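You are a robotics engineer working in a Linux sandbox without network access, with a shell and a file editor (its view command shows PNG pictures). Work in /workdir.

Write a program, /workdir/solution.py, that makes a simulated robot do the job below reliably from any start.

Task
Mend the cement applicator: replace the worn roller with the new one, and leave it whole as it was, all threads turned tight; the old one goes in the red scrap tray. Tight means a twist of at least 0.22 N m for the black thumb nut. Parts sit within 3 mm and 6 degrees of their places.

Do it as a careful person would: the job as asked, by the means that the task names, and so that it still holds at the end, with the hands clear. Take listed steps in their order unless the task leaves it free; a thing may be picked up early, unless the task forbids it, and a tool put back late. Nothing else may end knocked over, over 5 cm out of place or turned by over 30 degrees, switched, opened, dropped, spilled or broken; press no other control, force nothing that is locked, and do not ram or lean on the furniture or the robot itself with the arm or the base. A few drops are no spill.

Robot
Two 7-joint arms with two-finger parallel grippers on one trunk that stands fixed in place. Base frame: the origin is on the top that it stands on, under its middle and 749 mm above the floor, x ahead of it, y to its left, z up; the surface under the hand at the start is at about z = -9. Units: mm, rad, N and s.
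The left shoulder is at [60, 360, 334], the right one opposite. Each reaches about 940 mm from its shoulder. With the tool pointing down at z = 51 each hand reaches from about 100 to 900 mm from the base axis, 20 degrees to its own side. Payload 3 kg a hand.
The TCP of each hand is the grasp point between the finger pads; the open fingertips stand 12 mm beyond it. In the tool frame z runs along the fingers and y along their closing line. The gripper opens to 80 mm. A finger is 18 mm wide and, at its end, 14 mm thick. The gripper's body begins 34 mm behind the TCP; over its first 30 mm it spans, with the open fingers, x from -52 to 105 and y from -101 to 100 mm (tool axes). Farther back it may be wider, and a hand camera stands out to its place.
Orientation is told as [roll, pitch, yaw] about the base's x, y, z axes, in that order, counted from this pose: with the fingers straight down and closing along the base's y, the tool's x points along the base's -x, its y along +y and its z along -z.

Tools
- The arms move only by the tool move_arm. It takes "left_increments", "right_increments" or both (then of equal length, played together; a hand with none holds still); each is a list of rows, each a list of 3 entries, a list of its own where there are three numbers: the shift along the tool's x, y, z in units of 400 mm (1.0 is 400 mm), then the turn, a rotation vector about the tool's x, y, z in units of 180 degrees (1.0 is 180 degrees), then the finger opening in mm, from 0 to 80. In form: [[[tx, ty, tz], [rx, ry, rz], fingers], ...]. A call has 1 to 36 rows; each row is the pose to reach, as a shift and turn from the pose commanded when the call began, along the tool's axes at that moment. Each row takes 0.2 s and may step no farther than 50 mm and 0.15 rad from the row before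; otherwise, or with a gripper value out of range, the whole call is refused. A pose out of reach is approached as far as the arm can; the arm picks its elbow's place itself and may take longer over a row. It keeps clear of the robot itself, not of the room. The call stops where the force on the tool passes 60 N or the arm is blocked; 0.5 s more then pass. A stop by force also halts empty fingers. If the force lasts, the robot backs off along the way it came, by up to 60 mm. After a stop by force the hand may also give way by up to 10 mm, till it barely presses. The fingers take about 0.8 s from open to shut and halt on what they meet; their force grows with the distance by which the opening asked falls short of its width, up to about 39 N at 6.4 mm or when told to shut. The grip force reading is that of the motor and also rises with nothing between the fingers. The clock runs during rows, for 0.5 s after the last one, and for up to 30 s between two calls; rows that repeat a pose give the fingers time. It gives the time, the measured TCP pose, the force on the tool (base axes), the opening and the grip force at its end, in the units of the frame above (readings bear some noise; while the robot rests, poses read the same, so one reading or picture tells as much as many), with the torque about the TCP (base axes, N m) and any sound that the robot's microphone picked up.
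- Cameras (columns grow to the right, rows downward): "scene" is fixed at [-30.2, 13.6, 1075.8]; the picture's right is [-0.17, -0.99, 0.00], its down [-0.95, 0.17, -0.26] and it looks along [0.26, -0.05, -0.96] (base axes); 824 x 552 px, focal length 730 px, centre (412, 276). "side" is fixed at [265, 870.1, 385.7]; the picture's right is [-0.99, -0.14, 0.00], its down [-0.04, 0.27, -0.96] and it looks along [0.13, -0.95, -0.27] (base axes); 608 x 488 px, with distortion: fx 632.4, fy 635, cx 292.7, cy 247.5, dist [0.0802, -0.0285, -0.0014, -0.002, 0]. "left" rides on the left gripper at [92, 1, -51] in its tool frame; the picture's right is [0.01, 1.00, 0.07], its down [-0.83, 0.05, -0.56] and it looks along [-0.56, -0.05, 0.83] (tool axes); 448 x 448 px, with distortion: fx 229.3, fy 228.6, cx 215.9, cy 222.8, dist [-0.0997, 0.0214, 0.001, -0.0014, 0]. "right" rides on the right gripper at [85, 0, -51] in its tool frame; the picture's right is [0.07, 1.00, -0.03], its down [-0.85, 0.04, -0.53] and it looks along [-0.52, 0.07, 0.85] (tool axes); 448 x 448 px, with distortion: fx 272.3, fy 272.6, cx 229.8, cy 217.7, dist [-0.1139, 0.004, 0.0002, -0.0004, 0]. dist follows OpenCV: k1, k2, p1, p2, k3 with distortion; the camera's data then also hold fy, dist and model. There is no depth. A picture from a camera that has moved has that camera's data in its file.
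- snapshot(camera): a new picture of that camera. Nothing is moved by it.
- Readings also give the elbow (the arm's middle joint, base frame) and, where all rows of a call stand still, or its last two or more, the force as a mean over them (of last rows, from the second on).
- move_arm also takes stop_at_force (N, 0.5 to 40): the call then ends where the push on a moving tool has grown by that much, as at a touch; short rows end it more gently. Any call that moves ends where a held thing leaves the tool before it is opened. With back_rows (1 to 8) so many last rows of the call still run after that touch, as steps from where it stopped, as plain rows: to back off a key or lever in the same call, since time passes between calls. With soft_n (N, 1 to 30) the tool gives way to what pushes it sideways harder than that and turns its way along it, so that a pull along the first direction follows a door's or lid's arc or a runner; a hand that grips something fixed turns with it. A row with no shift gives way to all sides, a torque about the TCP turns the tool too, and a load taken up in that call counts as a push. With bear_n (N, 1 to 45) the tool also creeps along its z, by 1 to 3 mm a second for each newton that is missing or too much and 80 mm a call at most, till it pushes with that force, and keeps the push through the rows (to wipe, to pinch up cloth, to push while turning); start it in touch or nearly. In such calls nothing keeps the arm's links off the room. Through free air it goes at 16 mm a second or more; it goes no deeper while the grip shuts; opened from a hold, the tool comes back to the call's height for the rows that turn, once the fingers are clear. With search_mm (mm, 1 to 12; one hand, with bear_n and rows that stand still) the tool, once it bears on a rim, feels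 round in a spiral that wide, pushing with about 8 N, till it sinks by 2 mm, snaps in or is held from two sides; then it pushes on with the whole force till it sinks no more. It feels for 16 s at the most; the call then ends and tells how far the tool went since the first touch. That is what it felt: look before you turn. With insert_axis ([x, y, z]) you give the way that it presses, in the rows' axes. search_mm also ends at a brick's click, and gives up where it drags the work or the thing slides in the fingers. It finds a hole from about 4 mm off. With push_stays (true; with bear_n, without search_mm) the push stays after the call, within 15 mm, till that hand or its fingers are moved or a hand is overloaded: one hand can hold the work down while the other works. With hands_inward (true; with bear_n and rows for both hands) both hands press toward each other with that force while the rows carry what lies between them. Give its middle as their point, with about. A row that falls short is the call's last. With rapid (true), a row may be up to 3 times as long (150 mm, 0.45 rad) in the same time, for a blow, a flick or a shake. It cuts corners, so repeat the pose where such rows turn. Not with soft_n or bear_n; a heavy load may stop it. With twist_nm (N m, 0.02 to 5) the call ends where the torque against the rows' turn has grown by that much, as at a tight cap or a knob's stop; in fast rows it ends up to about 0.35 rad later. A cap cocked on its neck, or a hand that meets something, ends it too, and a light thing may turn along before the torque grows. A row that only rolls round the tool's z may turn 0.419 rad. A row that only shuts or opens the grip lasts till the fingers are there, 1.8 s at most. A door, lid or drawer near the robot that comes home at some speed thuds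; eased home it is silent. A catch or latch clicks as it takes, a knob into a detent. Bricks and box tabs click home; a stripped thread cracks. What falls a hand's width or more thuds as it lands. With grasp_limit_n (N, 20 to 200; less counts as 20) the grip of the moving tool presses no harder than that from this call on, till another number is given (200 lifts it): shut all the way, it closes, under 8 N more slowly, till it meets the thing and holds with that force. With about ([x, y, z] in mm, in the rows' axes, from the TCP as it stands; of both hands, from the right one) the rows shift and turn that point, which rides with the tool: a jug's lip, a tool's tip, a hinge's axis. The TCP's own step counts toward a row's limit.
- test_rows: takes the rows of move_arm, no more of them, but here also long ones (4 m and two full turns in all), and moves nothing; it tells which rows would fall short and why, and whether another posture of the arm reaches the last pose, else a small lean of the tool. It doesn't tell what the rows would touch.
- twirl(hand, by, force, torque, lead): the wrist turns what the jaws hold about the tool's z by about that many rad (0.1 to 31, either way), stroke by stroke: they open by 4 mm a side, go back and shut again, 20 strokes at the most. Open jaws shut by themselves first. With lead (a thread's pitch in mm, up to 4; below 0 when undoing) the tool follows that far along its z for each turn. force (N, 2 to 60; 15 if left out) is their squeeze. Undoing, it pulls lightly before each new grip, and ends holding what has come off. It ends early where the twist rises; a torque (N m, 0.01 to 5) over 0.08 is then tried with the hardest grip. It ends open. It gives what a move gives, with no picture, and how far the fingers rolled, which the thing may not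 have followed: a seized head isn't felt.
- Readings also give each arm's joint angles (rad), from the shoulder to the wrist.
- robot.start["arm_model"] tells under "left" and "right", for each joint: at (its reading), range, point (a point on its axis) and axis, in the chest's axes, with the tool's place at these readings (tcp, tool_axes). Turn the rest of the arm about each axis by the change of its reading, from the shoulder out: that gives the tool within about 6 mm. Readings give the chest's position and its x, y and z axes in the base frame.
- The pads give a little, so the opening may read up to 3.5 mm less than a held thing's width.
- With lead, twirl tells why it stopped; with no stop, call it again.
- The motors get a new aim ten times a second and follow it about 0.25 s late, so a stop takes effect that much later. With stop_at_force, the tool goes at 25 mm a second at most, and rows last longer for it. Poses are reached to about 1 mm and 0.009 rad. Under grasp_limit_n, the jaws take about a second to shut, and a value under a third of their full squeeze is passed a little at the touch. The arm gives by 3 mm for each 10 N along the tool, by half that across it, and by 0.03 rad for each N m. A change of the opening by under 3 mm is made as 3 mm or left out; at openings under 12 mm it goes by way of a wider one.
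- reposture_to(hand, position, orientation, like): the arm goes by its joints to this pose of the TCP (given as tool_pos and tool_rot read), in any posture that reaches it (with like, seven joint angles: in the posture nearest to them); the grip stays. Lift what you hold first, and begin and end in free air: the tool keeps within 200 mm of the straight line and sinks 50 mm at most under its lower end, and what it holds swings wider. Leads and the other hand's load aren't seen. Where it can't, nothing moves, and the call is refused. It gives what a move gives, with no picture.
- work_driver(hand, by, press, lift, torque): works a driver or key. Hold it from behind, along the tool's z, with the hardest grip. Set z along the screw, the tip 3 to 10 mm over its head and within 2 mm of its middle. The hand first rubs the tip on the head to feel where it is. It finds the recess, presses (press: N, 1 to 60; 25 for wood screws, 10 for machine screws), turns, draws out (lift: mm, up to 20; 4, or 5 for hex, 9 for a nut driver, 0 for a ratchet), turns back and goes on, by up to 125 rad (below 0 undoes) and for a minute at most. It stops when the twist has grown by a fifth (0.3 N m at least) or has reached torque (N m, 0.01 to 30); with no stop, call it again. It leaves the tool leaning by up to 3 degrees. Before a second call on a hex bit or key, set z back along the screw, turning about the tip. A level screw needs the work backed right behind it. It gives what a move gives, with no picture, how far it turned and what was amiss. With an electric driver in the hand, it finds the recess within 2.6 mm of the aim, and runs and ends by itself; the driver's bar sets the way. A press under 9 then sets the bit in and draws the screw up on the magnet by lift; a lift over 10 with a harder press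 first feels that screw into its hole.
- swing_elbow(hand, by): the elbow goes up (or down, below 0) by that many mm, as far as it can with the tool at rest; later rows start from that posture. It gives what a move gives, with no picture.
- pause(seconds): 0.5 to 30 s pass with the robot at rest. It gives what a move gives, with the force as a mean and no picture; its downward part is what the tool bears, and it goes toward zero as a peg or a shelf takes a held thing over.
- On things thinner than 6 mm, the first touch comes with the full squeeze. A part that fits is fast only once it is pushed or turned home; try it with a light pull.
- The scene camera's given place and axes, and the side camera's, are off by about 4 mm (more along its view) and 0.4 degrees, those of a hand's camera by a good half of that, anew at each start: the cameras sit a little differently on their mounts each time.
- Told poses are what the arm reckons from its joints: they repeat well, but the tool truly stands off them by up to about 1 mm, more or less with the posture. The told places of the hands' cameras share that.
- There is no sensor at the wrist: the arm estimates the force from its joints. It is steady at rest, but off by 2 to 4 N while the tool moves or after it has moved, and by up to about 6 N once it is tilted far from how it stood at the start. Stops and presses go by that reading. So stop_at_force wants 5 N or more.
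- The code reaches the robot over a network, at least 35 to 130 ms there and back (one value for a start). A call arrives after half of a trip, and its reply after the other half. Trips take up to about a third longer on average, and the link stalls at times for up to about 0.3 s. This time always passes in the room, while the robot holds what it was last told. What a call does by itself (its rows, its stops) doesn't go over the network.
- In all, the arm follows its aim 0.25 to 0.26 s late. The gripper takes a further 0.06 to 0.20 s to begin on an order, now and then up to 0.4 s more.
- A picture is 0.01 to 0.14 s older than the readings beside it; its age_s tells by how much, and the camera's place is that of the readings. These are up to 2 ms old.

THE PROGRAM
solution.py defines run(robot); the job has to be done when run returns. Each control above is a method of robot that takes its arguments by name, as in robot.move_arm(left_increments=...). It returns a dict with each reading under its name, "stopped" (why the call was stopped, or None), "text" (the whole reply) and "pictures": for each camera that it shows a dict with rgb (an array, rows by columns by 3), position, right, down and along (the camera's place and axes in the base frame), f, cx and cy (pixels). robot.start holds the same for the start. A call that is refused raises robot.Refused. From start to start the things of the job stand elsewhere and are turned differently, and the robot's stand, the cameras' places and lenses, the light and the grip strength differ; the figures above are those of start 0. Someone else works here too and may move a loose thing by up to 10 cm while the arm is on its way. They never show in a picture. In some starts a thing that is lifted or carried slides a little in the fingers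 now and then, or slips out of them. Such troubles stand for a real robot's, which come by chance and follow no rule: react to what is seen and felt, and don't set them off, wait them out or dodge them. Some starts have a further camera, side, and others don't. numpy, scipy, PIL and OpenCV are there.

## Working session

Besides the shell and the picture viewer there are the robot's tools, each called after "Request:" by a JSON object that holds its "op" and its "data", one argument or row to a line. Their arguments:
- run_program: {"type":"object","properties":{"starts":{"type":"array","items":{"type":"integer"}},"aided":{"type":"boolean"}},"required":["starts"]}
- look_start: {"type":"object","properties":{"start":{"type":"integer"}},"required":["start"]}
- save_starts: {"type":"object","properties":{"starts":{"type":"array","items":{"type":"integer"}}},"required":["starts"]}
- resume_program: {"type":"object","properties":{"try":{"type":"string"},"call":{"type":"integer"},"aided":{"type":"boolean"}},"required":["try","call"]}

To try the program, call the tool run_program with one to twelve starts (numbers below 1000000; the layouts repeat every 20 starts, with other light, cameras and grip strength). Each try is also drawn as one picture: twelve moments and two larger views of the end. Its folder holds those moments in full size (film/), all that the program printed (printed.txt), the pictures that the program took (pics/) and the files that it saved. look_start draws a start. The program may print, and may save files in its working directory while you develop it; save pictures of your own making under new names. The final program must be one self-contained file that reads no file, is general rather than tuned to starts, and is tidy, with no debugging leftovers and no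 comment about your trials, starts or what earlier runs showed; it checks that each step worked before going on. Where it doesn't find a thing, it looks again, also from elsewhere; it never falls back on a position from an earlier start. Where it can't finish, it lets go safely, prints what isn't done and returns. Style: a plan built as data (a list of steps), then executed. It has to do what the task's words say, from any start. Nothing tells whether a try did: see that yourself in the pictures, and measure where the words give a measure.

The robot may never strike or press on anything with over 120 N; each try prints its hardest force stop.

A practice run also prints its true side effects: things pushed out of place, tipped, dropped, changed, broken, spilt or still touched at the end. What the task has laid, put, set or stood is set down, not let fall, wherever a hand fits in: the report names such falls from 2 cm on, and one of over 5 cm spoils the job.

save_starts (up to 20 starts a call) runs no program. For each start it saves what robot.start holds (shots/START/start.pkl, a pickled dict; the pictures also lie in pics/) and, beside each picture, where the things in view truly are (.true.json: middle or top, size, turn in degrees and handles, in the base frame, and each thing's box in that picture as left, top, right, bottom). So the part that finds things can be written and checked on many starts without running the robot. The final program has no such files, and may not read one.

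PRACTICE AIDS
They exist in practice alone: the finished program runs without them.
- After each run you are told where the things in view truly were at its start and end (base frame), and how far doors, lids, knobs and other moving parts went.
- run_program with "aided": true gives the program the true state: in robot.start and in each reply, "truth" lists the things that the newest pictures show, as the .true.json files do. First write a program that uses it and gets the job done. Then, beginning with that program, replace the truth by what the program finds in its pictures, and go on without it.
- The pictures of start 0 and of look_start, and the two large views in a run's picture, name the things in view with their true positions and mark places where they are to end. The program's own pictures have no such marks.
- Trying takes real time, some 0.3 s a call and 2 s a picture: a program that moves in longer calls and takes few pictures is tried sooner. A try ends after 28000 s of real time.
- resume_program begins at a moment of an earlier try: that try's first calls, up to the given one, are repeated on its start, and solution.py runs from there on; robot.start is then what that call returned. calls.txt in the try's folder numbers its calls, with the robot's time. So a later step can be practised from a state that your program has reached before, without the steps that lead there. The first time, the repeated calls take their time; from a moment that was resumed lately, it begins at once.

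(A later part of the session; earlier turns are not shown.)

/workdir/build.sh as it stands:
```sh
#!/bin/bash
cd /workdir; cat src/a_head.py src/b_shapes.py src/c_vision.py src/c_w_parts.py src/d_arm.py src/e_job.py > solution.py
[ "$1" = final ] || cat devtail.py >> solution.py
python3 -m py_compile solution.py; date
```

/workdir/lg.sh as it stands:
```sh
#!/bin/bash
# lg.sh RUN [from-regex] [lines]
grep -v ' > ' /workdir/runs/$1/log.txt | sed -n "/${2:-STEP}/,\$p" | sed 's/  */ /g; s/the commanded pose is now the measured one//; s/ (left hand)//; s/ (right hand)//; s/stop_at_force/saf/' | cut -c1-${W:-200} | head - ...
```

Request:
{"op": "run_program", "data": {
  "starts": [60,61,62,63,64,65,66,67,68,69,70,71]
}}

```text
start 60: the program ran to its end; ended at 1622 s after 747 calls; force stops 0; side effects: none; picture: runs/024_start60/film.png
truly, at the start (base frame, mm): new roller middle [234.0, 221.0, 12.0], turned 39.0 degrees; bearing cap middle [336.0, 91.0, 62.0], turned -91.0 degrees; bearing cap middle [334.0, -58.0, 62.0], turned -91.0 degrees; black thumb nut middle [360.0, 91.0, 78.0], turned -91.0 degrees; black thumb nut middle [358.0, -58.0, 78.0], turned -91.0 degrees; worn roller middle [335.0, 17.0, 48.0], turned -91.0 degrees; applicator scrap top [329.0, -276.0, -5.0], turned -87.0 degrees; sealed thinner tin middle [662.0, -460.0, 57.0], turned -8.0 degrees; applicator leaflet middle [606.0, 50.0, 113.0], turned -91.0 degrees; roller rest middle [389.0, 249.0, 7.0], turned -74.0 degrees; red scrap tray middle [329.0, -276.0, 10.0], turned -87.0 degrees
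truly, at the end (base frame, mm): new roller middle [335.0, 16.0, 48.0], turned 89.0 degrees; bearing cap middle [336.0, 91.0, 62.0], turned -91.0 degrees; bearing cap middle [334.0, -57.0, 62.0], turned -91.0 degrees; black thumb nut middle [360.0, 91.0, 78.0], turned 116.0 degrees; black thumb nut middle [358.0, -58.0, 78.0], turned 131.0 degrees; worn roller middle [326.0, -275.0, 16.0], turned -86.0 degrees; applicator scrap top [329.0, -276.0, -5.0], turned -87.0 degrees
seat left cap: the left cap slipped out of the fingers
The applicator is mended, and the worn roller is in the scrap tray.

start 61: the program ran to its end; ended at 1537 s after 710 calls; force stops 0; side effects: none; picture: runs/024_start61/film.png
truly, at the start (base frame, mm): new roller middle [220.0, 269.0, 14.0], turned -116.0 degrees; bearing cap middle [295.0, 127.0, 65.0], turned -88.0 degrees; bearing cap middle [301.0, -26.0, 65.0], turned -88.0 degrees; black thumb nut middle [319.0, 128.0, 84.0], turned 143.0 degrees; black thumb nut middle [325.0, -25.0, 82.0], turned -88.0 degrees; worn roller middle [298.0, 50.0, 50.0], turned -88.0 degrees; applicator scrap top [305.0, -232.0, -5.0], turned -84.0 degrees; applicator leaflet middle [615.0, 121.0, 119.0], turned -73.0 degrees; roller rest middle [385.0, 342.0, 9.0], turned -94.0 degrees; sealed thinner tin middle [733.0, -456.0, 60.0], turned 68.0 degrees
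truly, at the end (base frame, mm): new roller middle [298.0, 50.0, 50.0], turned -88.0 degrees; bearing cap middle [296.0, 127.0, 65.0], turned -88.0 degrees; bearing cap middle [300.0, -26.0, 65.0], turned -88.0 degrees; black thumb nut middle [319.0, 128.0, 82.0], turned -27.0 degrees; black thumb nut middle [325.0, -25.0, 82.0], turned 120.0 degrees; worn roller middle [310.0, -233.0, 17.0], turned -84.0 degrees; applicator scrap top [305.0, -233.0, -5.0], turned -84.0 degrees; roller rest middle [385.0, 342.0, 9.0], turned -94.0 degrees
seat new roller: the new roller is not where it was
The applicator is mended, and the worn roller is in the scrap tray.

start 62: the program ran to its end; ended at 1475 s after 689 calls; force stops 0; side effects: none; picture: runs/024_start62/film.png
truly, at the start (base frame, mm): new roller middle [379.0, 190.0, 16.0], turned -151.0 degrees; bearing cap middle [278.0, 79.0, 64.0], turned -88.0 degrees; bearing cap middle [283.0, -67.0, 64.0], turned -88.0 degrees; black thumb nut middle [302.0, 79.0, 80.0], turned -88.0 degrees; black thumb nut middle [306.0, -66.0, 80.0], turned -88.0 degrees; worn roller middle [281.0, 6.0, 50.0], turned -88.0 degrees; applicator scrap top [308.0, -281.0, -2.0], turned -87.0 degrees; applicator leaflet middle [644.0, -113.0, 125.0], turned -83.0 degrees; red scrap tray middle [308.0, -281.0, 14.0], turned -87.0 degrees; sealed thinner tin middle [643.0, -523.0, 55.0], turned -22.0 degrees
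truly, at the end (base frame, mm): new roller middle [281.0, 4.0, 50.0], turned 91.0 degrees; bearing cap middle [279.0, 78.0, 64.0], turned -88.0 degrees; bearing cap middle [282.0, -67.0, 64.0], turned -88.0 degrees; black thumb nut middle [302.0, 79.0, 80.0], turned 95.0 degrees; black thumb nut middle [306.0, -66.0, 80.0], turned 126.0 degrees; worn roller middle [305.0, -279.0, 19.0], turned -88.0 degrees; applicator scrap top [308.0, -281.0, -2.0], turned -87.0 degrees; sealed thinner tin middle [643.0, -523.0, 55.0], turned -22.0 degrees
The applicator is mended, and the worn roller is in the scrap tray.

start 63: the program ran to its end; ended at 1405 s after 678 calls; force stops 0; side effects: none; picture: runs/024_start63/film.png
truly, at the start (base frame, mm): new roller middle [490.0, 250.0, 17.0], turned 114.0 degrees; bearing cap middle [335.0, 105.0, 68.0], turned -96.0 degrees; bearing cap middle [318.0, -47.0, 68.0], turned -96.0 degrees; black thumb nut middle [359.0, 103.0, 88.0], turned -106.0 degrees; black thumb nut middle [342.0, -50.0, 87.0], turned 55.0 degrees; worn roller middle [326.0, 29.0, 54.0], turned -96.0 degrees; applicator scrap top [333.0, -238.0, -1.0], turned -82.0 degrees; applicator leaflet middle [586.0, -88.0, 120.0], turned -93.0 degrees; roller rest middle [371.0, 305.0, 12.0], turned -132.0 degrees; sealed thinner tin middle [685.0, -498.0, 58.0], turned -43.0 degrees
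truly, at the end (base frame, mm): new roller middle [326.0, 29.0, 54.0], turned 84.0 degrees; bearing cap middle [335.0, 105.0, 68.0], turned -96.0 degrees; bearing cap middle [318.0, -47.0, 68.0], turned -96.0 degrees; black thumb nut middle [359.0, 103.0, 85.0], turned 15.0 degrees; black thumb nut middle [342.0, -50.0, 85.0], turned 63.0 degrees; worn roller middle [328.0, -238.0, 21.0], turned -82.0 degrees; applicator scrap top [333.0, -238.0, -1.0], turned -82.0 degrees
The applicator is mended, and the worn roller is in the scrap tray.

start 64: the program ran to its end; ended at 2252 s after 1007 calls; force stops 0; side effects: none; picture: runs/024_start64/film.png
truly, at the start (base frame, mm): new roller middle [236.0, 292.0, 19.0], turned 44.0 degrees; bearing cap middle [339.0, 129.0, 66.0], turned -96.0 degrees; bearing cap middle [325.0, -11.0, 66.0], turned -96.0 degrees; black thumb nut middle [362.0, 127.0, 82.0], turned -96.0 degrees; black thumb nut middle [347.0, -14.0, 82.0], turned 139.0 degrees; worn roller middle [332.0, 59.0, 53.0], turned -96.0 degrees; applicator scrap top [322.0, -232.0, 3.0], turned -94.0 degrees; roller rest middle [442.0, 335.0, 14.0], turned -66.0 degrees; applicator leaflet middle [567.0, 0.0, 130.0], turned -107.0 degrees; sealed thinner tin middle [617.0, -413.0, 63.0], turned -5.0 degrees; red scrap tray middle [322.0, -232.0, 20.0], turned -94.0 degrees
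truly, at the end (base frame, mm): new roller middle [332.0, 58.0, 53.0], turned 84.0 degrees; bearing cap middle [339.0, 129.0, 66.0], turned -96.0 degrees; bearing cap middle [324.0, -11.0, 66.0], turned -96.0 degrees; black thumb nut middle [362.0, 127.0, 82.0], turned -78.0 degrees; black thumb nut middle [347.0, -14.0, 82.0], turned 3.0 degrees; worn roller middle [321.0, -232.0, 23.0], turned -94.0 degrees; applicator scrap top [322.0, -233.0, 3.0], turned -94.0 degrees; sealed thinner tin middle [617.0, -413.0, 63.0], turned -5.0 degrees; roller rest middle [442.0, 335.0, 14.0], turned -66.0 degrees
take off right nut: the right nut slipped out of the fingers
screw on left nut: the left nut did not run down its thread
The applicator is mended, and the worn roller is in the scrap tray.

start 65: the program ran to its end; ended at 1432 s after 660 calls; force stops 0; side effects: none; picture: runs/024_start65/film.png
truly, at the start (base frame, mm): new roller middle [371.0, 245.0, 20.0], turned 161.0 degrees; bearing cap middle [320.0, 114.0, 67.0], turned -84.0 degrees; bearing cap middle [336.0, -46.0, 67.0], turned -84.0 degrees; black thumb nut middle [346.0, 116.0, 85.0], turned -84.0 degrees; black thumb nut middle [361.0, -44.0, 86.0], turned -150.0 degrees; worn roller middle [328.0, 34.0, 52.0], turned -84.0 degrees; applicator scrap top [371.0, -259.0, -6.0], turned -73.0 degrees; applicator leaflet middle [648.0, 94.0, 121.0], turned -95.0 degrees; roller rest middle [352.0, 275.0, 8.0], turned -112.0 degrees; red scrap tray middle [371.0, -259.0, 9.0], turned -73.0 degrees; sealed thinner tin middle [763.0, -380.0, 54.0], turned -1.0 degrees
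truly, at the end (base frame, mm): new roller middle [328.0, 32.0, 52.0], turned 95.0 degrees; bearing cap middle [320.0, 114.0, 67.0], turned -84.0 degrees; bearing cap middle [335.0, -47.0, 67.0], turned -85.0 degrees; black thumb nut middle [346.0, 116.0, 85.0], turned -35.0 degrees; black thumb nut middle [361.0, -44.0, 85.0], turned -45.0 degrees; worn roller middle [376.0, -259.0, 17.0], turned -74.0 degrees; applicator scrap top [371.0, -259.0, -6.0], turned -73.0 degrees
The applicator is mended, and the worn roller is in the scrap tray.

start 66: the program ran to its end; ended at 1590 s after 737 calls; force stops 0; side effects: none; picture: runs/024_start66/film.png
truly, at the start (base frame, mm): new roller middle [204.0, 196.0, 14.0], turned -82.0 degrees; bearing cap middle [339.0, 3.0, 61.0], turned -85.0 degrees; bearing cap middle [351.0, -136.0, 61.0], turned -85.0 degrees; black thumb nut middle [361.0, 5.0, 76.0], turned -85.0 degrees; black thumb nut middle [374.0, -134.0, 76.0], turned -85.0 degrees; worn roller middle [345.0, -66.0, 48.0], turned -85.0 degrees; applicator scrap top [396.0, -347.0, -3.0], turned -90.0 degrees; red scrap tray middle [396.0, -347.0, 12.0], turned -90.0 degrees; applicator leaflet middle [677.0, -92.0, 134.0], turned -81.0 degrees; sealed thinner tin middle [761.0, -470.0, 60.0], turned 7.0 degrees; roller rest middle [334.0, 246.0, 10.0], turned -102.0 degrees; waist insert middle [122.0, -269.0, 1.0], turned -89.0 degrees
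truly, at the end (base frame, mm): new roller middle [345.0, -66.0, 48.0], turned -85.0 degrees; bearing cap middle [339.0, 3.0, 61.0], turned -85.0 degrees; bearing cap middle [352.0, -135.0, 61.0], turned -85.0 degrees; black thumb nut middle [361.0, 5.0, 76.0], turned -79.0 degrees; black thumb nut middle [374.0, -134.0, 76.0], turned -100.0 degrees; worn roller middle [391.0, -346.0, 18.0], turned -90.0 degrees; applicator scrap top [396.0, -347.0, -3.0], turned -90.0 degrees; red scrap tray middle [396.0, -347.0, 12.0], turned -90.0 degrees
The applicator is mended, and the worn roller is in the scrap tray.

start 67: the program ran to its end; ended at 1343 s after 628 calls; force stops 0; side effects: none; picture: runs/024_start67/film.png
truly, at the start (base frame, mm): new roller middle [505.0, 276.0, 20.0], turned 120.0 degrees; bearing cap middle [326.0, 140.0, 69.0], turned -93.0 degrees; bearing cap middle [320.0, -5.0, 69.0], turned -93.0 degrees; black thumb nut middle [350.0, 139.0, 86.0], turned 103.0 degrees; black thumb nut middle [343.0, -6.0, 84.0], turned -93.0 degrees; worn roller middle [323.0, 68.0, 55.0], turned -93.0 degrees; applicator scrap top [336.0, -213.0, 3.0], turned -97.0 degrees; roller rest middle [408.0, 357.0, 15.0], turned -98.0 degrees; applicator leaflet middle [684.0, 84.0, 122.0], turned -89.0 degrees; red scrap tray middle [336.0, -213.0, 20.0], turned -97.0 degrees
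truly, at the end (base frame, mm): new roller middle [323.0, 69.0, 55.0], turned 88.0 degrees; bearing cap middle [326.0, 141.0, 69.0], turned -92.0 degrees; bearing cap middle [319.0, -4.0, 69.0], turned -92.0 degrees; black thumb nut middle [350.0, 139.0, 84.0], turned 104.0 degrees; black thumb nut middle [343.0, -6.0, 84.0], turned 39.0 degrees; worn roller middle [331.0, -211.0, 24.0], turned -97.0 degrees; applicator scrap top [337.0, -213.0, 3.0], turned -97.0 degrees; sealed thinner tin middle [622.0, -506.0, 60.0], turned 71.0 degrees; roller rest middle [408.0, 357.0, 15.0], turned -98.0 degrees
The applicator is mended, and the worn roller is in the scrap tray.

start 68: the program ran to its end; ended at 1918 s after 885 calls; force stops 0; side effects: none; picture: runs/024_start68/film.png
truly, at the start (base frame, mm): new roller middle [381.0, 295.0, 21.0], turned -16.0 degrees; bearing cap middle [312.0, 32.0, 67.0], turned -93.0 degrees; bearing cap middle [305.0, -114.0, 67.0], turned -93.0 degrees; black thumb nut middle [335.0, 31.0, 86.0], turned -12.0 degrees; black thumb nut middle [329.0, -115.0, 84.0], turned -10.0 degrees; worn roller middle [309.0, -41.0, 53.0], turned -93.0 degrees; applicator scrap top [320.0, -330.0, 0.0], turned -105.0 degrees; applicator leaflet middle [577.0, -126.0, 129.0], turned -103.0 degrees; sealed thinner tin middle [607.0, -583.0, 59.0], turned 44.0 degrees; red scrap tray middle [320.0, -330.0, 16.0], turned -105.0 degrees
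truly, at the end (base frame, mm): new roller middle [309.0, -40.0, 53.0], turned -92.0 degrees; bearing cap middle [312.0, 33.0, 67.0], turned -92.0 degrees; bearing cap middle [306.0, -114.0, 67.0], turned -92.0 degrees; black thumb nut middle [335.0, 31.0, 83.0], turned -10.0 degrees; black thumb nut middle [329.0, -115.0, 83.0], turned -21.0 degrees; worn roller middle [320.0, -330.0, 22.0], turned -105.0 degrees; applicator scrap top [320.0, -330.0, 0.0], turned -105.0 degrees; sealed thinner tin middle [607.0, -583.0, 59.0], turned 44.0 degrees; red scrap tray middle [320.0, -330.0, 16.0], turned -105.0 degrees; roller rest middle [309.0, 318.0, 13.0], turned -98.0 degrees
seat left cap: the left cap is not where it was
screw on left nut: the left nut did not run down its thread
The applicator is mended, and the worn roller is in the scrap tray.

start 69: the program ran to its end; ended at 1731 s after 844 calls; force stops 0; side effects: none; picture: runs/024_start69/film.png
truly, at the start (base frame, mm): new roller middle [407.0, 263.0, 26.0], turned -69.0 degrees; bearing cap middle [268.0, 115.0, 70.0], turned -96.0 degrees; bearing cap middle [252.0, -32.0, 70.0], turned -96.0 degrees; black thumb nut middle [291.0, 112.0, 88.0], turned -67.0 degrees; black thumb nut middle [276.0, -35.0, 86.0], turned -96.0 degrees; worn roller middle [260.0, 41.0, 56.0], turned -96.0 degrees; applicator scrap top [254.0, -244.0, 3.0], turned -100.0 degrees; sealed thinner tin middle [543.0, -525.0, 67.0], turned -48.0 degrees; applicator leaflet middle [613.0, 109.0, 139.0], turned -95.0 degrees; roller rest middle [407.0, 306.0, 15.0], turned -116.0 degrees
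truly, at the end (base frame, mm): new roller middle [260.0, 40.0, 56.0], turned -96.0 degrees; bearing cap middle [268.0, 115.0, 70.0], turned -95.0 degrees; bearing cap middle [252.0, -32.0, 70.0], turned 84.0 degrees; black thumb nut middle [291.0, 112.0, 86.0], turned -90.0 degrees; black thumb nut middle [276.0, -35.0, 86.0], turned -71.0 degrees; worn roller middle [257.0, -246.0, 24.0], turned -100.0 degrees; applicator scrap top [254.0, -244.0, 3.0], turned -100.0 degrees; sealed thinner tin middle [543.0, -525.0, 67.0], turned -48.0 degrees
seat right cap: the right cap slipped out of the fingers
The applicator is mended, and the worn roller is in the scrap tray.

start 70: the program ran to its end; ended at 1504 s after 720 calls; force stops 0; side effects: none; picture: runs/024_start70/film.png
truly, at the start (base frame, mm): new roller middle [95.0, 184.0, 19.0], turned 22.0 degrees; bearing cap middle [274.0, 89.0, 70.0], turned -95.0 degrees; bearing cap middle [261.0, -62.0, 70.0], turned -95.0 degrees; black thumb nut middle [298.0, 87.0, 87.0], turned 18.0 degrees; black thumb nut middle [285.0, -64.0, 86.0], turned -95.0 degrees; worn roller middle [268.0, 14.0, 55.0], turned -95.0 degrees; applicator scrap top [275.0, -271.0, 0.0], turned -101.0 degrees; applicator leaflet middle [545.0, -6.0, 140.0], turned -100.0 degrees; roller rest middle [272.0, 297.0, 19.0], turned -55.0 degrees; sealed thinner tin middle [645.0, -520.0, 61.0], turned 21.0 degrees
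truly, at the end (base frame, mm): new roller middle [267.0, 14.0, 55.0], turned 85.0 degrees; bearing cap middle [273.0, 89.0, 70.0], turned -95.0 degrees; bearing cap middle [261.0, -62.0, 70.0], turned -95.0 degrees; black thumb nut middle [298.0, 87.0, 86.0], turned -23.0 degrees; black thumb nut middle [285.0, -64.0, 86.0], turned 104.0 degrees; worn roller middle [271.0, -270.0, 22.0], turned -101.0 degrees; applicator scrap top [275.0, -271.0, 0.0], turned -101.0 degrees; sealed thinner tin middle [645.0, -520.0, 61.0], turned 21.0 degrees; roller rest middle [272.0, 297.0, 19.0], turned -55.0 degrees
The applicator is mended, and the worn roller is in the scrap tray.

start 71: the program ran to its end; ended at 1474 s after 691 calls; force stops 0; side effects: none; picture: runs/024_start71/film.png
truly, at the start (base frame, mm): new roller middle [333.0, 334.0, 25.0], turned -130.0 degrees; bearing cap middle [305.0, 134.0, 68.0], turned -95.0 degrees; bearing cap middle [291.0, -12.0, 68.0], turned -95.0 degrees; black thumb nut middle [328.0, 131.0, 84.0], turned -95.0 degrees; black thumb nut middle [315.0, -14.0, 86.0], turned 37.0 degrees; worn roller middle [298.0, 61.0, 55.0], turned -95.0 degrees; applicator scrap top [309.0, -214.0, 3.0], turned -100.0 degrees; applicator leaflet middle [629.0, -28.0, 138.0], turned -88.0 degrees; roller rest middle [327.0, 319.0, 15.0], turned -59.0 degrees; red scrap tray middle [309.0, -214.0, 20.0], turned -100.0 degrees
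truly, at the end (base frame, mm): new roller middle [298.0, 61.0, 55.0], turned 85.0 degrees; bearing cap middle [305.0, 134.0, 68.0], turned -95.0 degrees; bearing cap middle [291.0, -11.0, 68.0], turned -96.0 degrees; black thumb nut middle [328.0, 131.0, 84.0], turned -15.0 degrees; black thumb nut middle [315.0, -14.0, 84.0], turned 71.0 degrees; worn roller middle [305.0, -214.0, 24.0], turned -100.0 degrees; applicator scrap top [310.0, -214.0, 3.0], turned -100.0 degrees; roller rest middle [327.0, 319.0, 15.0], turned -59.0 degrees
The applicator is mended, and the worn roller is in the scrap tray.
```

```bash
cd /workdir; ls runs/024_start64; head -c 1200 runs/024_start64/calls.txt; echo; grep -c . runs/024_start64/calls.txt; grep -il "crack\|strip" runs/024_*/calls.txt; grep -n "twist" runs/024_start64/calls.txt | cut -c1-260 | tail -40
```

```text
calls.txt
film
film.png
pics
printed.txt
solution.py
1 4.8 s move_arm
2 11.4 s move_arm
3 16.9 s move_arm
4 17.0 s snapshot
5 22.4 s move_arm
6 22.5 s snapshot
7 26.9 s move_arm
8 27.1 s snapshot
9 29.5 s move_arm
10 29.7 s snapshot
11 32.8 s move_arm
12 32.9 s snapshot
13 36.8 s move_arm
14 36.9 s snapshot
15 39.2 s move_arm
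16 39.3 s snapshot
17 42.5 s move_arm
18 42.7 s snapshot
19 45.5 s move_arm
20 45.7 s snapshot
21 51.5 s move_arm
22 56.4 s move_arm
23 56.5 s snapshot
24 59.4 s move_arm
25 59.5 s snapshot
26 62.7 s move_arm
27 62.9 s snapshot
28 68.5 s move_arm
29 68.7 s snapshot
30 70.9 s move_arm
31 71.0 s snapshot
32 74.7 s move_arm
33 74.8 s snapshot
34 77.0 s move_arm
35 77.2 s snapshot
36 79.2 s move_arm
37 79.4 s snapshot
38 84.0 s move_arm
39 89.5 s move_arm
40 89.6 s snapshot
41 94.4 s move_arm
42 94.6 s snapshot
43 99.1 s move_arm
44 99.2 s snapshot
45 101.7 s move_arm
46 101.8 s snapshot
47 104.8 s move_arm
48 105.0 s snapshot
49 108.8 s move_arm
50 109.0 s snapshot
51 111.2 s move_arm
52 111.4 s snapshot
53 114.6 s move_arm
54 114.8 s snapshot
55 117.6 s move_arm
56 117.7 s snapshot
57 123.8 s move_arm
58 128.8 s move_arm
59 129.0 s snapshot
60 132.2 s move_arm
61 132.4 s snapshot
62 135.2 s move_arm
63 135.3 s sna
1007
```

View /workdir/runs/024_start64/film.png

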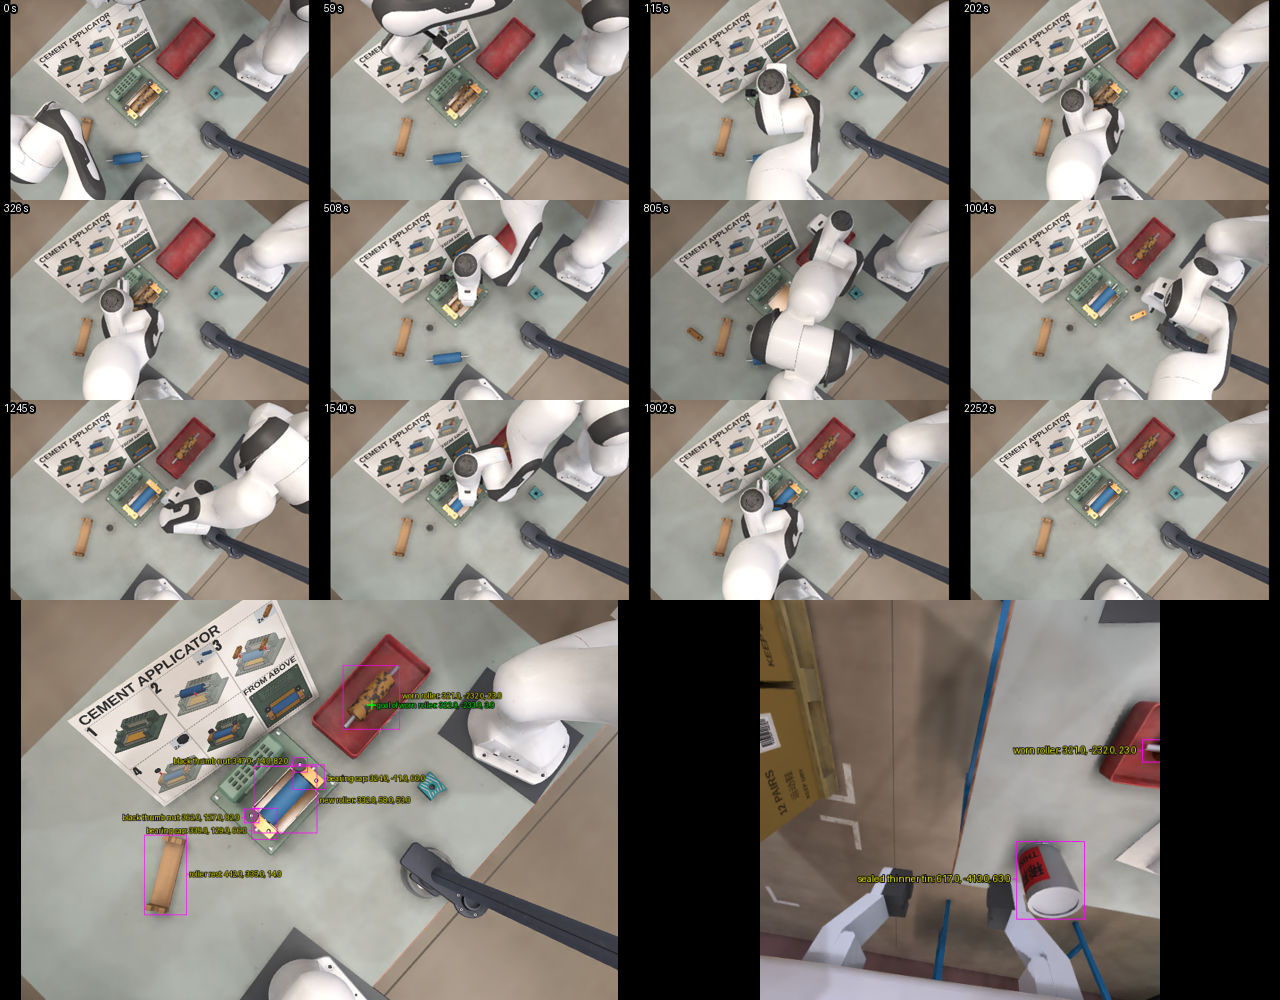

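```bash
cd /workdir && cp solution.py final_024.py && cp -r src src_v8 && ./build.sh && cat t_eng.py nuttail.py | head -80
```

```text
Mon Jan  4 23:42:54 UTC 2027
import re,glob,sys
for d in sorted(sum([glob.glob(f'runs/{r}_start*') for r in sys.argv[1:]],[])):
    L=open(d+'/log.txt').read().split('\n'); 
    for i,l in enumerate(L):
        if '< start_nut' in l:
            j=max(k for k in range(i) if '< bring_over' in L[k]); out=[]
            for m in L[j+1:i]:
                v=re.findall(r'\[([-\d., ]+)\]',m)
                if '< lower' in m: out.append('P'+m.split('lower')[1].split()[0])
                elif '# move' in m:
                    kind='S' if 'search' in m else 'T' if 'twist' in m else 'f' if 'stop_at' in m else 'm'
                    row=re.search(r'row (\d+)',m); big=re.search(r'limit at (\d+)',m)
                    out.append(f"{kind}{row[1] if row else ''}{'!'+big[1] if big else ''}({','.join(str(round(float(x))) for x in v[-2].split(','))})")
            h=next(m for m in L[i:] if 'go_to_nut' in m and ('<' in m or '!' in m))
            print(d[5:].replace('_start','/'),l.split()[-1][0],' '.join(out),'h',h.split('go_to_nut')[1].split()[0])


def _cycles(self, name):
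    nut = self.parts[name]; arm = self.use(nut.hand); todo = nut.__dict__.setdefault('todo', list(range(10)))
    rng = _RNG
    if nut.state == 'threaded':
        self.choose_spots(arm, nut); self.spin_off(arm, nut)
    else: arm = self.fetch(nut)
    while todo:
        k = todo.pop(); limit = (20, 200)[k % 2]
        if k % 2 or not hasattr(nut, 'off'): nut.off = turn(z=rng.uniform(0, 6.28))[:3, 0] * rng.uniform(0.5, 1.3)
        tip = apply(arm.frame @ nut.seat, [0, 0, NUT_TRAVEL]) + nut.off
        yaw = heading_of(tool_pose(tip, arm.stroke_yaw(tip, ON)) @ nut.in_hand)
        goal = self.bring_over(arm, [(0.0, shift(*tip) @ turn(z=yaw) @ resize(self.scale))], 10)
        _log('TRIAL', limit, nut.off[:2])
        arm.set_jaws(0, force=limit); _log('grip', arm.read('finger_force'), arm.width)
        if self.lower(arm, goal) > 2:
            arm.follow([arm.aim] * 3, bear_n=6, search_mm=3)
            if (arm.pose @ nut.in_hand)[2, 3] - goal[2, 3] > 2:
                arm.rise(15); _log('MISSED'); _log('TRIALEND'); continue
        arm.rise(-1)
        arm.screw(ON * STROKE, 0.12, about=tip, twist_nm=0.2)
        arm.holding, nut.state = None, "threaded"; _log('TRIALEND')
        if todo: self.spin_off(arm, nut)
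_run2 = run
def run(robot):
    global _RNG, ATTEMPTS
    ATTEMPTS = 4
    _RNG = np.random.default_rng(int(abs(sum(robot.start['pictures']['scene']['position'])) * 1000))
    PLAN[4:] = [(_cycles, ('left nut', 'right nut')[_RNG.integers(2)])]
    _run2(robot); raise SystemError('test only')
```

Request:
{"op": "run_program", "data": {
  "starts": [64,68],
  "aided": true
}}

```text
start 64: the program ran to its end; ended at 1613 s after 734 calls; force stops 0; side effects: none; picture: runs/025_start64/film.png
truly, at the start (base frame, mm): new roller middle [236.0, 292.0, 19.0], turned 44.0 degrees; bearing cap middle [339.0, 129.0, 66.0], turned -96.0 degrees; bearing cap middle [325.0, -11.0, 66.0], turned -96.0 degrees; black thumb nut middle [362.0, 127.0, 82.0], turned -96.0 degrees; black thumb nut middle [347.0, -14.0, 82.0], turned 139.0 degrees; worn roller middle [332.0, 59.0, 53.0], turned -96.0 degrees; applicator scrap top [322.0, -232.0, 3.0], turned -94.0 degrees; roller rest middle [442.0, 335.0, 14.0], turned -66.0 degrees; applicator leaflet middle [567.0, 0.0, 130.0], turned -107.0 degrees; sealed thinner tin middle [617.0, -413.0, 63.0], turned -5.0 degrees; red scrap tray middle [322.0, -232.0, 20.0], turned -94.0 degrees
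truly, at the end (base frame, mm): new roller middle [332.0, 60.0, 53.0], turned 84.0 degrees; bearing cap middle [339.0, 129.0, 66.0], turned -96.0 degrees; bearing cap middle [324.0, -11.0, 66.0], turned -96.0 degrees; black thumb nut middle [362.0, 127.0, 82.0], turned -168.0 degrees; black thumb nut middle [347.0, -14.0, 82.0], turned 36.0 degrees; worn roller middle [323.0, -233.0, 23.0], turned -94.0 degrees; applicator scrap top [322.0, -233.0, 3.0], turned -94.0 degrees; sealed thinner tin middle [617.0, -413.0, 63.0], turned -5.0 degrees; roller rest middle [442.0, 335.0, 14.0], turned -66.0 degrees
The applicator is mended, and the worn roller is in the scrap tray.

start 68: the program ran to its end; ended at 1528 s after 694 calls; force stops 0; side effects: none; picture: runs/025_start68/film.png
truly, at the start (base frame, mm): new roller middle [381.0, 295.0, 21.0], turned -16.0 degrees; bearing cap middle [312.0, 32.0, 67.0], turned -93.0 degrees; bearing cap middle [305.0, -114.0, 67.0], turned -93.0 degrees; black thumb nut middle [335.0, 31.0, 86.0], turned -12.0 degrees; black thumb nut middle [329.0, -115.0, 84.0], turned -10.0 degrees; worn roller middle [309.0, -41.0, 53.0], turned -93.0 degrees; applicator scrap top [320.0, -330.0, 0.0], turned -105.0 degrees; applicator leaflet middle [577.0, -126.0, 129.0], turned -103.0 degrees; sealed thinner tin middle [607.0, -583.0, 59.0], turned 44.0 degrees; red scrap tray middle [320.0, -330.0, 16.0], turned -105.0 degrees
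truly, at the end (base frame, mm): new roller middle [309.0, -40.0, 53.0], turned -92.0 degrees; bearing cap middle [311.0, 33.0, 67.0], turned -92.0 degrees; bearing cap middle [305.0, -114.0, 67.0], turned -93.0 degrees; black thumb nut middle [335.0, 31.0, 83.0], turned -63.0 degrees; black thumb nut middle [329.0, -115.0, 83.0], turned -80.0 degrees; worn roller middle [325.0, -331.0, 21.0], turned -105.0 degrees; applicator scrap top [320.0, -330.0, 0.0], turned -105.0 degrees; sealed thinner tin middle [607.0, -583.0, 59.0], turned 44.0 degrees; red scrap tray middle [320.0, -330.0, 16.0], turned -105.0 degrees; roller rest middle [309.0, 318.0, 13.0], turned -98.0 degrees
The applicator is mended, and the worn roller is in the scrap tray.
```

```bash
cd /workdir && ls runs/024_start68/pics | tail -5; ls runs/024_start68/pics | wc -l; cat runs/024_start68/pics/$(ls runs/024_start68/pics | grep json | tail -1); echo; python3 - <<'E'
for s,lo in ((68,590),(64,700)):
    L=[l.split() for l in open(f'/workdir/runs/024_start{s}/calls.txt')]
    out=[];p=0;n=0
    for l in L:
        t=float(l[1])
        if l[3]=='snapshot': n+=1
        if int(l[0])>=lo: out.append(f'[{l[0]}:v{n}]' if l[3]=='snapshot' else 'T' if l[3]=='test_rows' else f'{t-p:.1f}'+''.join(l[4:]))
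        p=t
    print(s,' '.join(out))
E
```

```text
944_left.png
947_left.json
947_left.png
949_left.json
949_left.png
454
{"position": [343.7, 21.5, 302.9], "right": [0.7635, 0.6458, 0.0078], "down": [0.6445, -0.7627, 0.0535], "along": [0.0404, -0.0358, -0.9986], "f": 204.3, "cx": 222.0, "cy": 221.7, "fy": 204.0, "dist": [-0.0458, 0.0064, -0.0009, -0.0, 0], "model": "radial", "age_s": 0.046}
68 1.4 1.2 1.6 3.9 [594:v165] 0.9 1.4 1.1 1.6 2.0 5.2 5.0 5.8 [603:v166] 2.2 [605:v167] 2.3 [607:v168] T 3.0 [610:v169] 3.2 [612:v170] 2.9 [614:v171] 5.3 [616:v172] 1.2 1.0 1.1 3.6 1.0 1.0 1.1 [624:v173] 1.6 3.1 [627:v174] T 3.4 [630:v175] 1.0 1.0 1.1 [634:v176] 1.3 1.8 1.7 1.0 8.1 1.8 3.8 [642:v177] 0.9 1.6 8.2 1.5 3.8 [648:v178] 0.9 1.6 1.7 1.5 3.8 [654:v179] 0.9 1.6 6.7 1.6 3.8 [660:v180] 0.9 1.6 8.3 1.4 3.8 [666:v181] 0.9 1.7 1.9 1.8 3.8 [672:v182] 0.9 1.6 2.0 1.4 3.8 [678:v183] 0.9 1.4 4.5 1.5 3.8 [684:v184] 0.9 1.4 1.5 3.8 [689:v185] 0.9 1.6 6.7 1.4 3.8 [695:v186] 0.9 1.6 6.6 1.7 1.5 3.8 [702:v187] 0.9 1.4 6.6 1.6 1.9 1.0 3.8 [710:v188] 0.9 1.7 6.6 1.4 1.5 3.8 [717:v189] 0.9 1.6 6.7 2.2 3.0 [723:v190] T 6.2 [726:v191] 5.1 2.1 1.4 2.2 [731:v192] 7.5 6.8 [734:v193] 2.9 2.4 3.1 [738:v194] 2.2 [740:v195] 10.3 0.8 T 3.9 [745:v196] 3.2 [747:v197] 2.8 [749:v198] 6.5 [751:v199] 1.3 1.0 1.0 3.6 1.1 1.0 1.0 [759:v200] 1.7 3.0 [762:v201] T 5.5 [765:v202] 1.0 1.1 1.0 [769:v203] 1.3 1.6 1.4 1.1 7.6 1.9 3.8 [777:v204] 0.9 1.6 1.4 1.4 3.8 [783:v205] 0.9 1.6 9.8 2.2 3.8 [789:v206] 0.9 2.0 4.3 1.4 3.8 [795:v207] 0.9 1.5 2.4 1.5 3.8 [801:v208] 0.9 1.6 1.2 1.5 3.8 [807:v209] 0.9 1.4 8.7 1.4 3.8 [813:v210] 0.9 1.4 6.0 1.6 3.9 [819:v211] 0.9 1.6 7.8 1.6 3.9 [825:v212] 0.9 1.4 9.8 1.9 3.8 [831:v213] 0.9 1.6 8.3 1.4 3.8 [837:v214] 0.9 1.7 1.3 1.4 3.8 [843:v215] 0.9 1.7 4.7 1.6 3.9 [849:v216] 0.9 1.4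 8.3 1.4 3.9 [855:v217] 0.9 1.4 9.1 1.6 3.8 [861:v218] 0.9 1.6 7.8 1.5 3.8 [867:v219] 1.0 1.6 8.1 1.4 3.8 [873:v220] 0.8 1.5 1.2 1.5 2.0 6.4 [880:v221] 2.3 [882:v222] 2.2 [884:v223] 7.4
64 0.9 1.7 3.1 1.6 3.9 [705:v196] 0.9 1.6 3.4 1.4 1.9 5.1 5.0 5.1 [714:v197] 2.2 [716:v198] 2.2 [718:v199] T 2.9 [721:v200] 3.3 [723:v201] 2.8 [725:v202] 5.7 [727:v203] 1.3 1.0 1.0 3.6 1.1 1.0 1.0 [735:v204] 1.5 3.0 [738:v205] T 5.5 [741:v206] 5.1 2.5 1.4 2.2 [746:v207] 3.7 [748:v208] 2.2 [750:v209] 2.2 [752:v210] T 4.7 [755:v211] 3.2 [757:v212] 2.8 [759:v213] 6.6 [761:v214] 1.3 1.0 1.0 3.7 1.0 1.0 1.0 [769:v215] 1.6 3.1 [772:v216] T 6.3 [775:v217] 1.3 1.0 1.0 [779:v218] 1.3 1.8 1.6 1.2 1.2 1.4 1.0 3.9 [788:v219] 0.9 1.6 10.3 1.4 3.8 [794:v220] 0.9 1.4 7.1 1.6 3.9 [800:v221] 0.9 1.6 6.6 1.5 3.8 [806:v222] 0.9 1.6 7.4 1.4 3.9 [812:v223] 0.9 1.7 2.2 1.4 3.8 [818:v224] 0.9 1.6 1.1 1.5 3.8 [824:v225] 0.9 1.7 1.6 1.4 3.9 [830:v226] 0.9 1.6 1.7 3.8 [835:v227] 0.9 1.6 6.7 1.4 3.9 [841:v228] 0.9 1.4 6.6 1.8 1.5 3.8 [848:v229] 0.9 1.7 6.6 1.7 1.4 3.8 [855:v230] 0.9 1.4 6.6 1.7 1.4 3.9 [862:v231] 0.9 1.6 6.6 2.3 3.0 [868:v232] T 2.7 [871:v233] 5.0 2.9 1.4 2.2 [876:v234] 5.2 [878:v235] 2.2 [880:v236] 2.3 [882:v237] T 2.8 [885:v238] 3.2 [887:v239] 2.9 [889:v240] 5.8 [891:v241] 1.2 1.0 1.1 3.6 1.0 1.1 1.0 [899:v242] 1.5 3.0 [902:v243] T 2.6 [905:v244] 1.0 1.1 1.0 [909:v245] 1.3 1.8 1.5 1.1 8.8 1.9 3.8 [917:v246] 0.9 1.6 7.5 1.4 3.9 [923:v247] 0.9 1.6 9.5 1.4 3.8 [929:v248] 0.9 1.9 6.6 1.5 3.8 [935:v249] 0.9 1.5 7.0 1.5 3.8 [941:v250] 0.9 1.5 7.4 1.4 3.9 [947:v251] 0.9 1.5 9.5 1.4 3.8 [953:v252] 0.9 1.5 7.4 1.6 3.9 [959:v253] 0.9 1.4 6.7 1.4 3.8 [965:v254] 0.9 1.5 4.6 1.5 3.8 [971:v255] 0.9 1.9 8.6 1.6 3.8 [977:v256] 0.9 1.4 7.9 1.4 3.8 [983:v257] 0.9 1.6 9.8 1.4 3.9 [989:v258] 0.9 1.4 7.3 1.4 3.8 [995:v259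] 0.9 1.6 1.3 1.5 1.8 6.4 [1002:v260] 2.2 [1004:v261] 2.3 [1006:v262] 6.1
```

```bash
cd /workdir && W=210 ./lg.sh 025_start68 'STEP screw on left nut' 70 | grep -v "confirm\|best_pose\|choose_spots" | sed 's/the torque against the turn grew by as much as was asked/TW/; s/marks n4//'; grep -h "twist_nm" runs/025_start68/log.txt | tail -1
```

```text
 1179.2 c541 v149 STEP screw on left nut cpu 64
 1232.6 c569 v158 < measure_in_hand True [-0.35 0.2 -6.44] y-11.1 zx-0.5 zy-0.1 w27.6 marks n1 max0.91 last0.91 TRUE [380.0, 157.0, 40.0] y174.0 t0 err [-0.86 0.69 0.76]
 1232.6 c569 v158 < pick left 
 1232.6 c569 v158 < fetch left 
 1236.5 c572 v159 < measure_in_hand True [-0.28 0.25 -6.39] y-11.1 zx-0.6 zy-0.1 w27.6 marks n1 max0.88 last0.88 TRUE [336.0, 31.0, 116.0] y-141.0 t0 err [-0.8 0.51 -0.19]
 1239.9 c576 v160 < measure_in_hand True [ 0.04 0.09 -6.41] y-11.1 zx-0.5 zy-0.1 w27.6 marks n1 max0.88 last0.88 TRUE [336.0, 32.0, 101.0] y-141.0 t0 err [-0.14 0.3 0.49]
 1239.9 c576 v160 < bring_over [335.4 31.94 91.16] y13.9 zx-0.0 zy0.0 
 1244.5 c579 v160 # move_arm {'saf': 6.0} stopped in row 5: touch [335.1, 31.9, 97.8] [-0.5, 0.5, 3.0] 27.9 j [-0.13 0.91 1.7 ]
 1244.5 c579 v160 < lower 0.23 F[-0.5, 0.5, 3.0] [335.1 31.9 97.8] y-155.1 zx-0.5 zy-0.1
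 1254.0 c581 v160 < start_nut left 
 1262.3 c586 v161 < go_to_nut 7.55 [335.4 31.94 90.35] y-2.5 zx0.0 zy0.0 t0  max0.8 last0.11 TRUE [335.0, 31.0, 90.0] y-21.0 t0 err [0.4 0.94 0.35]
 1268.9 c587 v161 # move_arm {'twist_nm': 0.25} stopped in row 20: the torque grew by the amount asked;  [334.4, 31.2, 96.2] [0.4, -1.4, 2.3] 28.5 j [-0.51 1.24 -0.53]
 1278.2 c593 v162 < go_to_nut 6.79 [335.4 31.94 89.59] y-2.5 zx0.0 zy0.0 t0  max0.79 last0.1 TRUE [335.0, 31.0, 90.0] y-167.0 t0 err [ 0.4 0.94 -0.41]
 1294.2 c599 v163 < go_to_nut 6.22 [335.4 31.94 89.03] y-2.5 zx0.0 zy0.0 t0  max0.78 last0.11 TRUE [335.0, 31.0, 89.0] y-48.0 t0 err [0.4 0.94 0.03]
 1309.1 c605 v164 < go_to_nut 5.39 [335.4 31.94 88.19] y-2.5 zx0.0 zy0.0 t0  max0.81 last0.12 TRUE [335.0, 31.0, 88.0] y72.0 t0 err [0.4 0.94 0.19]
 1314.8 c606 v164 # move_arm {'twist_nm': 0.25} stopped in row 22: the torque grew by the amount asked;  [334.2, 31.1, 94.9] [-0.5, -0.6, 1.8] 28.5 j [-0.52 1.24 -0.75]
 1323.8 c612 v165 < go_to_nut 4.67 [335.4 31.94 87.47] y-2.5 zx0.0 zy0.0 t0  max0.9 last0.11 TRUE [335.0, 31.0, 88.0] y-89.0 t0 err [ 0.4 0.94 -0.53]
 1339.1 c618 v166 < go_to_nut 4.00 [335.4 31.94 86.8 ] y-2.5 zx0.0 zy0.0 t0  max0.9 last0.07 TRUE [335.0, 31.0, 87.0] y31.0 t0 err [ 0.4 0.94 -0.2 ]
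 1355.5 c624 v167 < go_to_nut 3.08 [335.4 31.94 85.88] y-2.5 zx0.0 zy0.0 t0  max0.88 last0.09 TRUE [335.0, 31.0, 86.0] y151.0 t0 err [ 0.4 0.94 -0.12]
 1371.7 c630 v168 < go_to_nut 2.31 [335.4 31.94 85.11] y-2.5 zx0.0 zy0.0 t0  max0.86 last0.15 TRUE [335.0, 31.0, 85.0] y-90.0 t0 err [0.4 0.94 0.11]
 1387.8 c636 v169 < go_to_nut 1.45 [335.4 31.94 84.25] y-2.5 zx0.0 zy0.0 t0  max0.69 last0.12 TRUE [335.0, 31.0, 84.0] y31.0 t0 err [0.4 0.94 0.25]
 1390.2 c637 v169 # move_arm {'twist_nm': 0.25} stopped in row 8: the torque grew by the amount asked;  [335.5, 31.7, 90.4] [0.0, 4.5, 5.5] 28.2 j [-0.27 1.01 0.84]
 1398.5 c642 v170 < go_to_nut 1.33 [335.4 31.94 84.13] y-2.5 zx0.0 zy0.0 t0  max0.69 last0.11 TRUE [335.0, 31.0, 84.0] y-26.0 t0 err [0.4 0.94 0.13]
 1400.5 c643 v170 # move_arm {'twist_nm': 0.25} stopped in row 4: the torque grew by the amount asked;  [335.3, 32.0, 90.5] [0.1, -0.7, 1.2] 28.2 j [-0.14 0.9 1.31]
 1408.8 c648 v171 < go_to_nut 1.13 [335.4 31.94 83.93] y-2.5 zx0.0 zy0.0 t0  max0.81 last0.17 TRUE [335.0, 31.0, 84.0] y-52.0 t0 err [ 0.4 0.94 -0.07]
 1408.8 c648 v171 < run_down True 
 1426.4 c654 v172 < go_to_nut 0.82 [335.4 31.94 83.62] y-2.5 zx0.0 zy0.0 t0  max0.87 last0.14 TRUE [335.0, 31.0, 84.0] y-120.0 t0 err [ 0.4 0.94 -0.38]
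 1442.9 c660 v173 < go_to_nut 0.92 [335.4 31.94 83.72] y-2.5 zx0.0 zy0.0 t0  max0.89 last0.16 TRUE [335.0, 31.0, 84.0] y170.0 t0 err [ 0.4 0.94 -0.28]
 1458.7 c666 v174 < go_to_nut 0.70 [335.4 31.94 83.5 ] y-2.5 zx0.0 zy0.0 t0  max0.8 last0.17 TRUE [335.0, 31.0, 83.0] y102.0 t0 err [0.4 0.94 0.5 ]
 1474.4 c672 v175 < go_to_nut 0.38 [335.4 31.94 83.19] y-2.5 zx0.0 zy0.0 t0  max0.86 last0.16 TRUE [335.0, 31.0, 83.0] y32.0 t0 err [0.4 0.94 0.19]
 1490.3 c678 v176 < go_to_nut 0.07 [335.4 31.94 82.87] y-2.5 zx0.0 zy0.0 t0  max0.87 last0.19 TRUE [335.0, 31.0, 83.0] y-36.0 t0 err [ 0.4 0.94 -0.13]
 1496.0 c679 v176 # move_arm {'twist_nm': 0.42} stopped in row 14: the torque grew by the amount asked;  [335.9, 31.9, 89.0] [-0.1, 0.6, 0.6] 27.0 j [-0.11 0.88 1.3 ]
 1503.9 c684 v177 < go_to_nut -0.26 [335.4 31.94 82.54] y-2.5 zx0.0 zy0.0 t0  max0.88 last0.17 TRUE [335.0, 31.0, 83.0] y-62.0 t0 err [ 0.4 0.94 -0.46]
 1504.9 c685 v177 # move_arm {'twist_nm': 0.33} stopped in row 2: the torque grew by the amount asked;  [335.3, 32.0, 88.8] [1.3, -1.7, 2.9] 28.5 j [-0.01 0.79 1.66]
 1509.2 c687 v177 STEP inspect cpu 69
 1520.4 c693 v180 < check_seat . (0.00,0.00) marks n1 max0.92 last0.92 TRUE [309.0, -40.0, 53.0] y-92.0 t11 err [-0.18 -0.06 -0.11]
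 1520.4 c693 v180 < check_seat . (0.00,0.00) marks n1 max0.85 last0.85 TRUE [311.0, 33.0, 67.0] y-92.0 t0 err [ 1.01 -0.04 -0.23]
 1520.4 c693 v180 < check_seat . (0.00,0.00) marks n1 max0.9 last0.9 TRUE [305.0, -114.0, 67.0] y-93.0 t0 err [ 0.64 0.91 -0.23]
 1520.4 c693 v180 STEP clear away cpu 70
 1528.0 c694 v180 END
 1504.9 c685 v177 # move_arm {'twist_nm': 0.33} stopped in row 2 (left hand): the torque grew by the amount asked; the commanded pose is now the measured one [335.3, 32.0, 88.8] [1.3, -1.7, 2.9] 28.5 j [-0.01  0.79  1.66]
```

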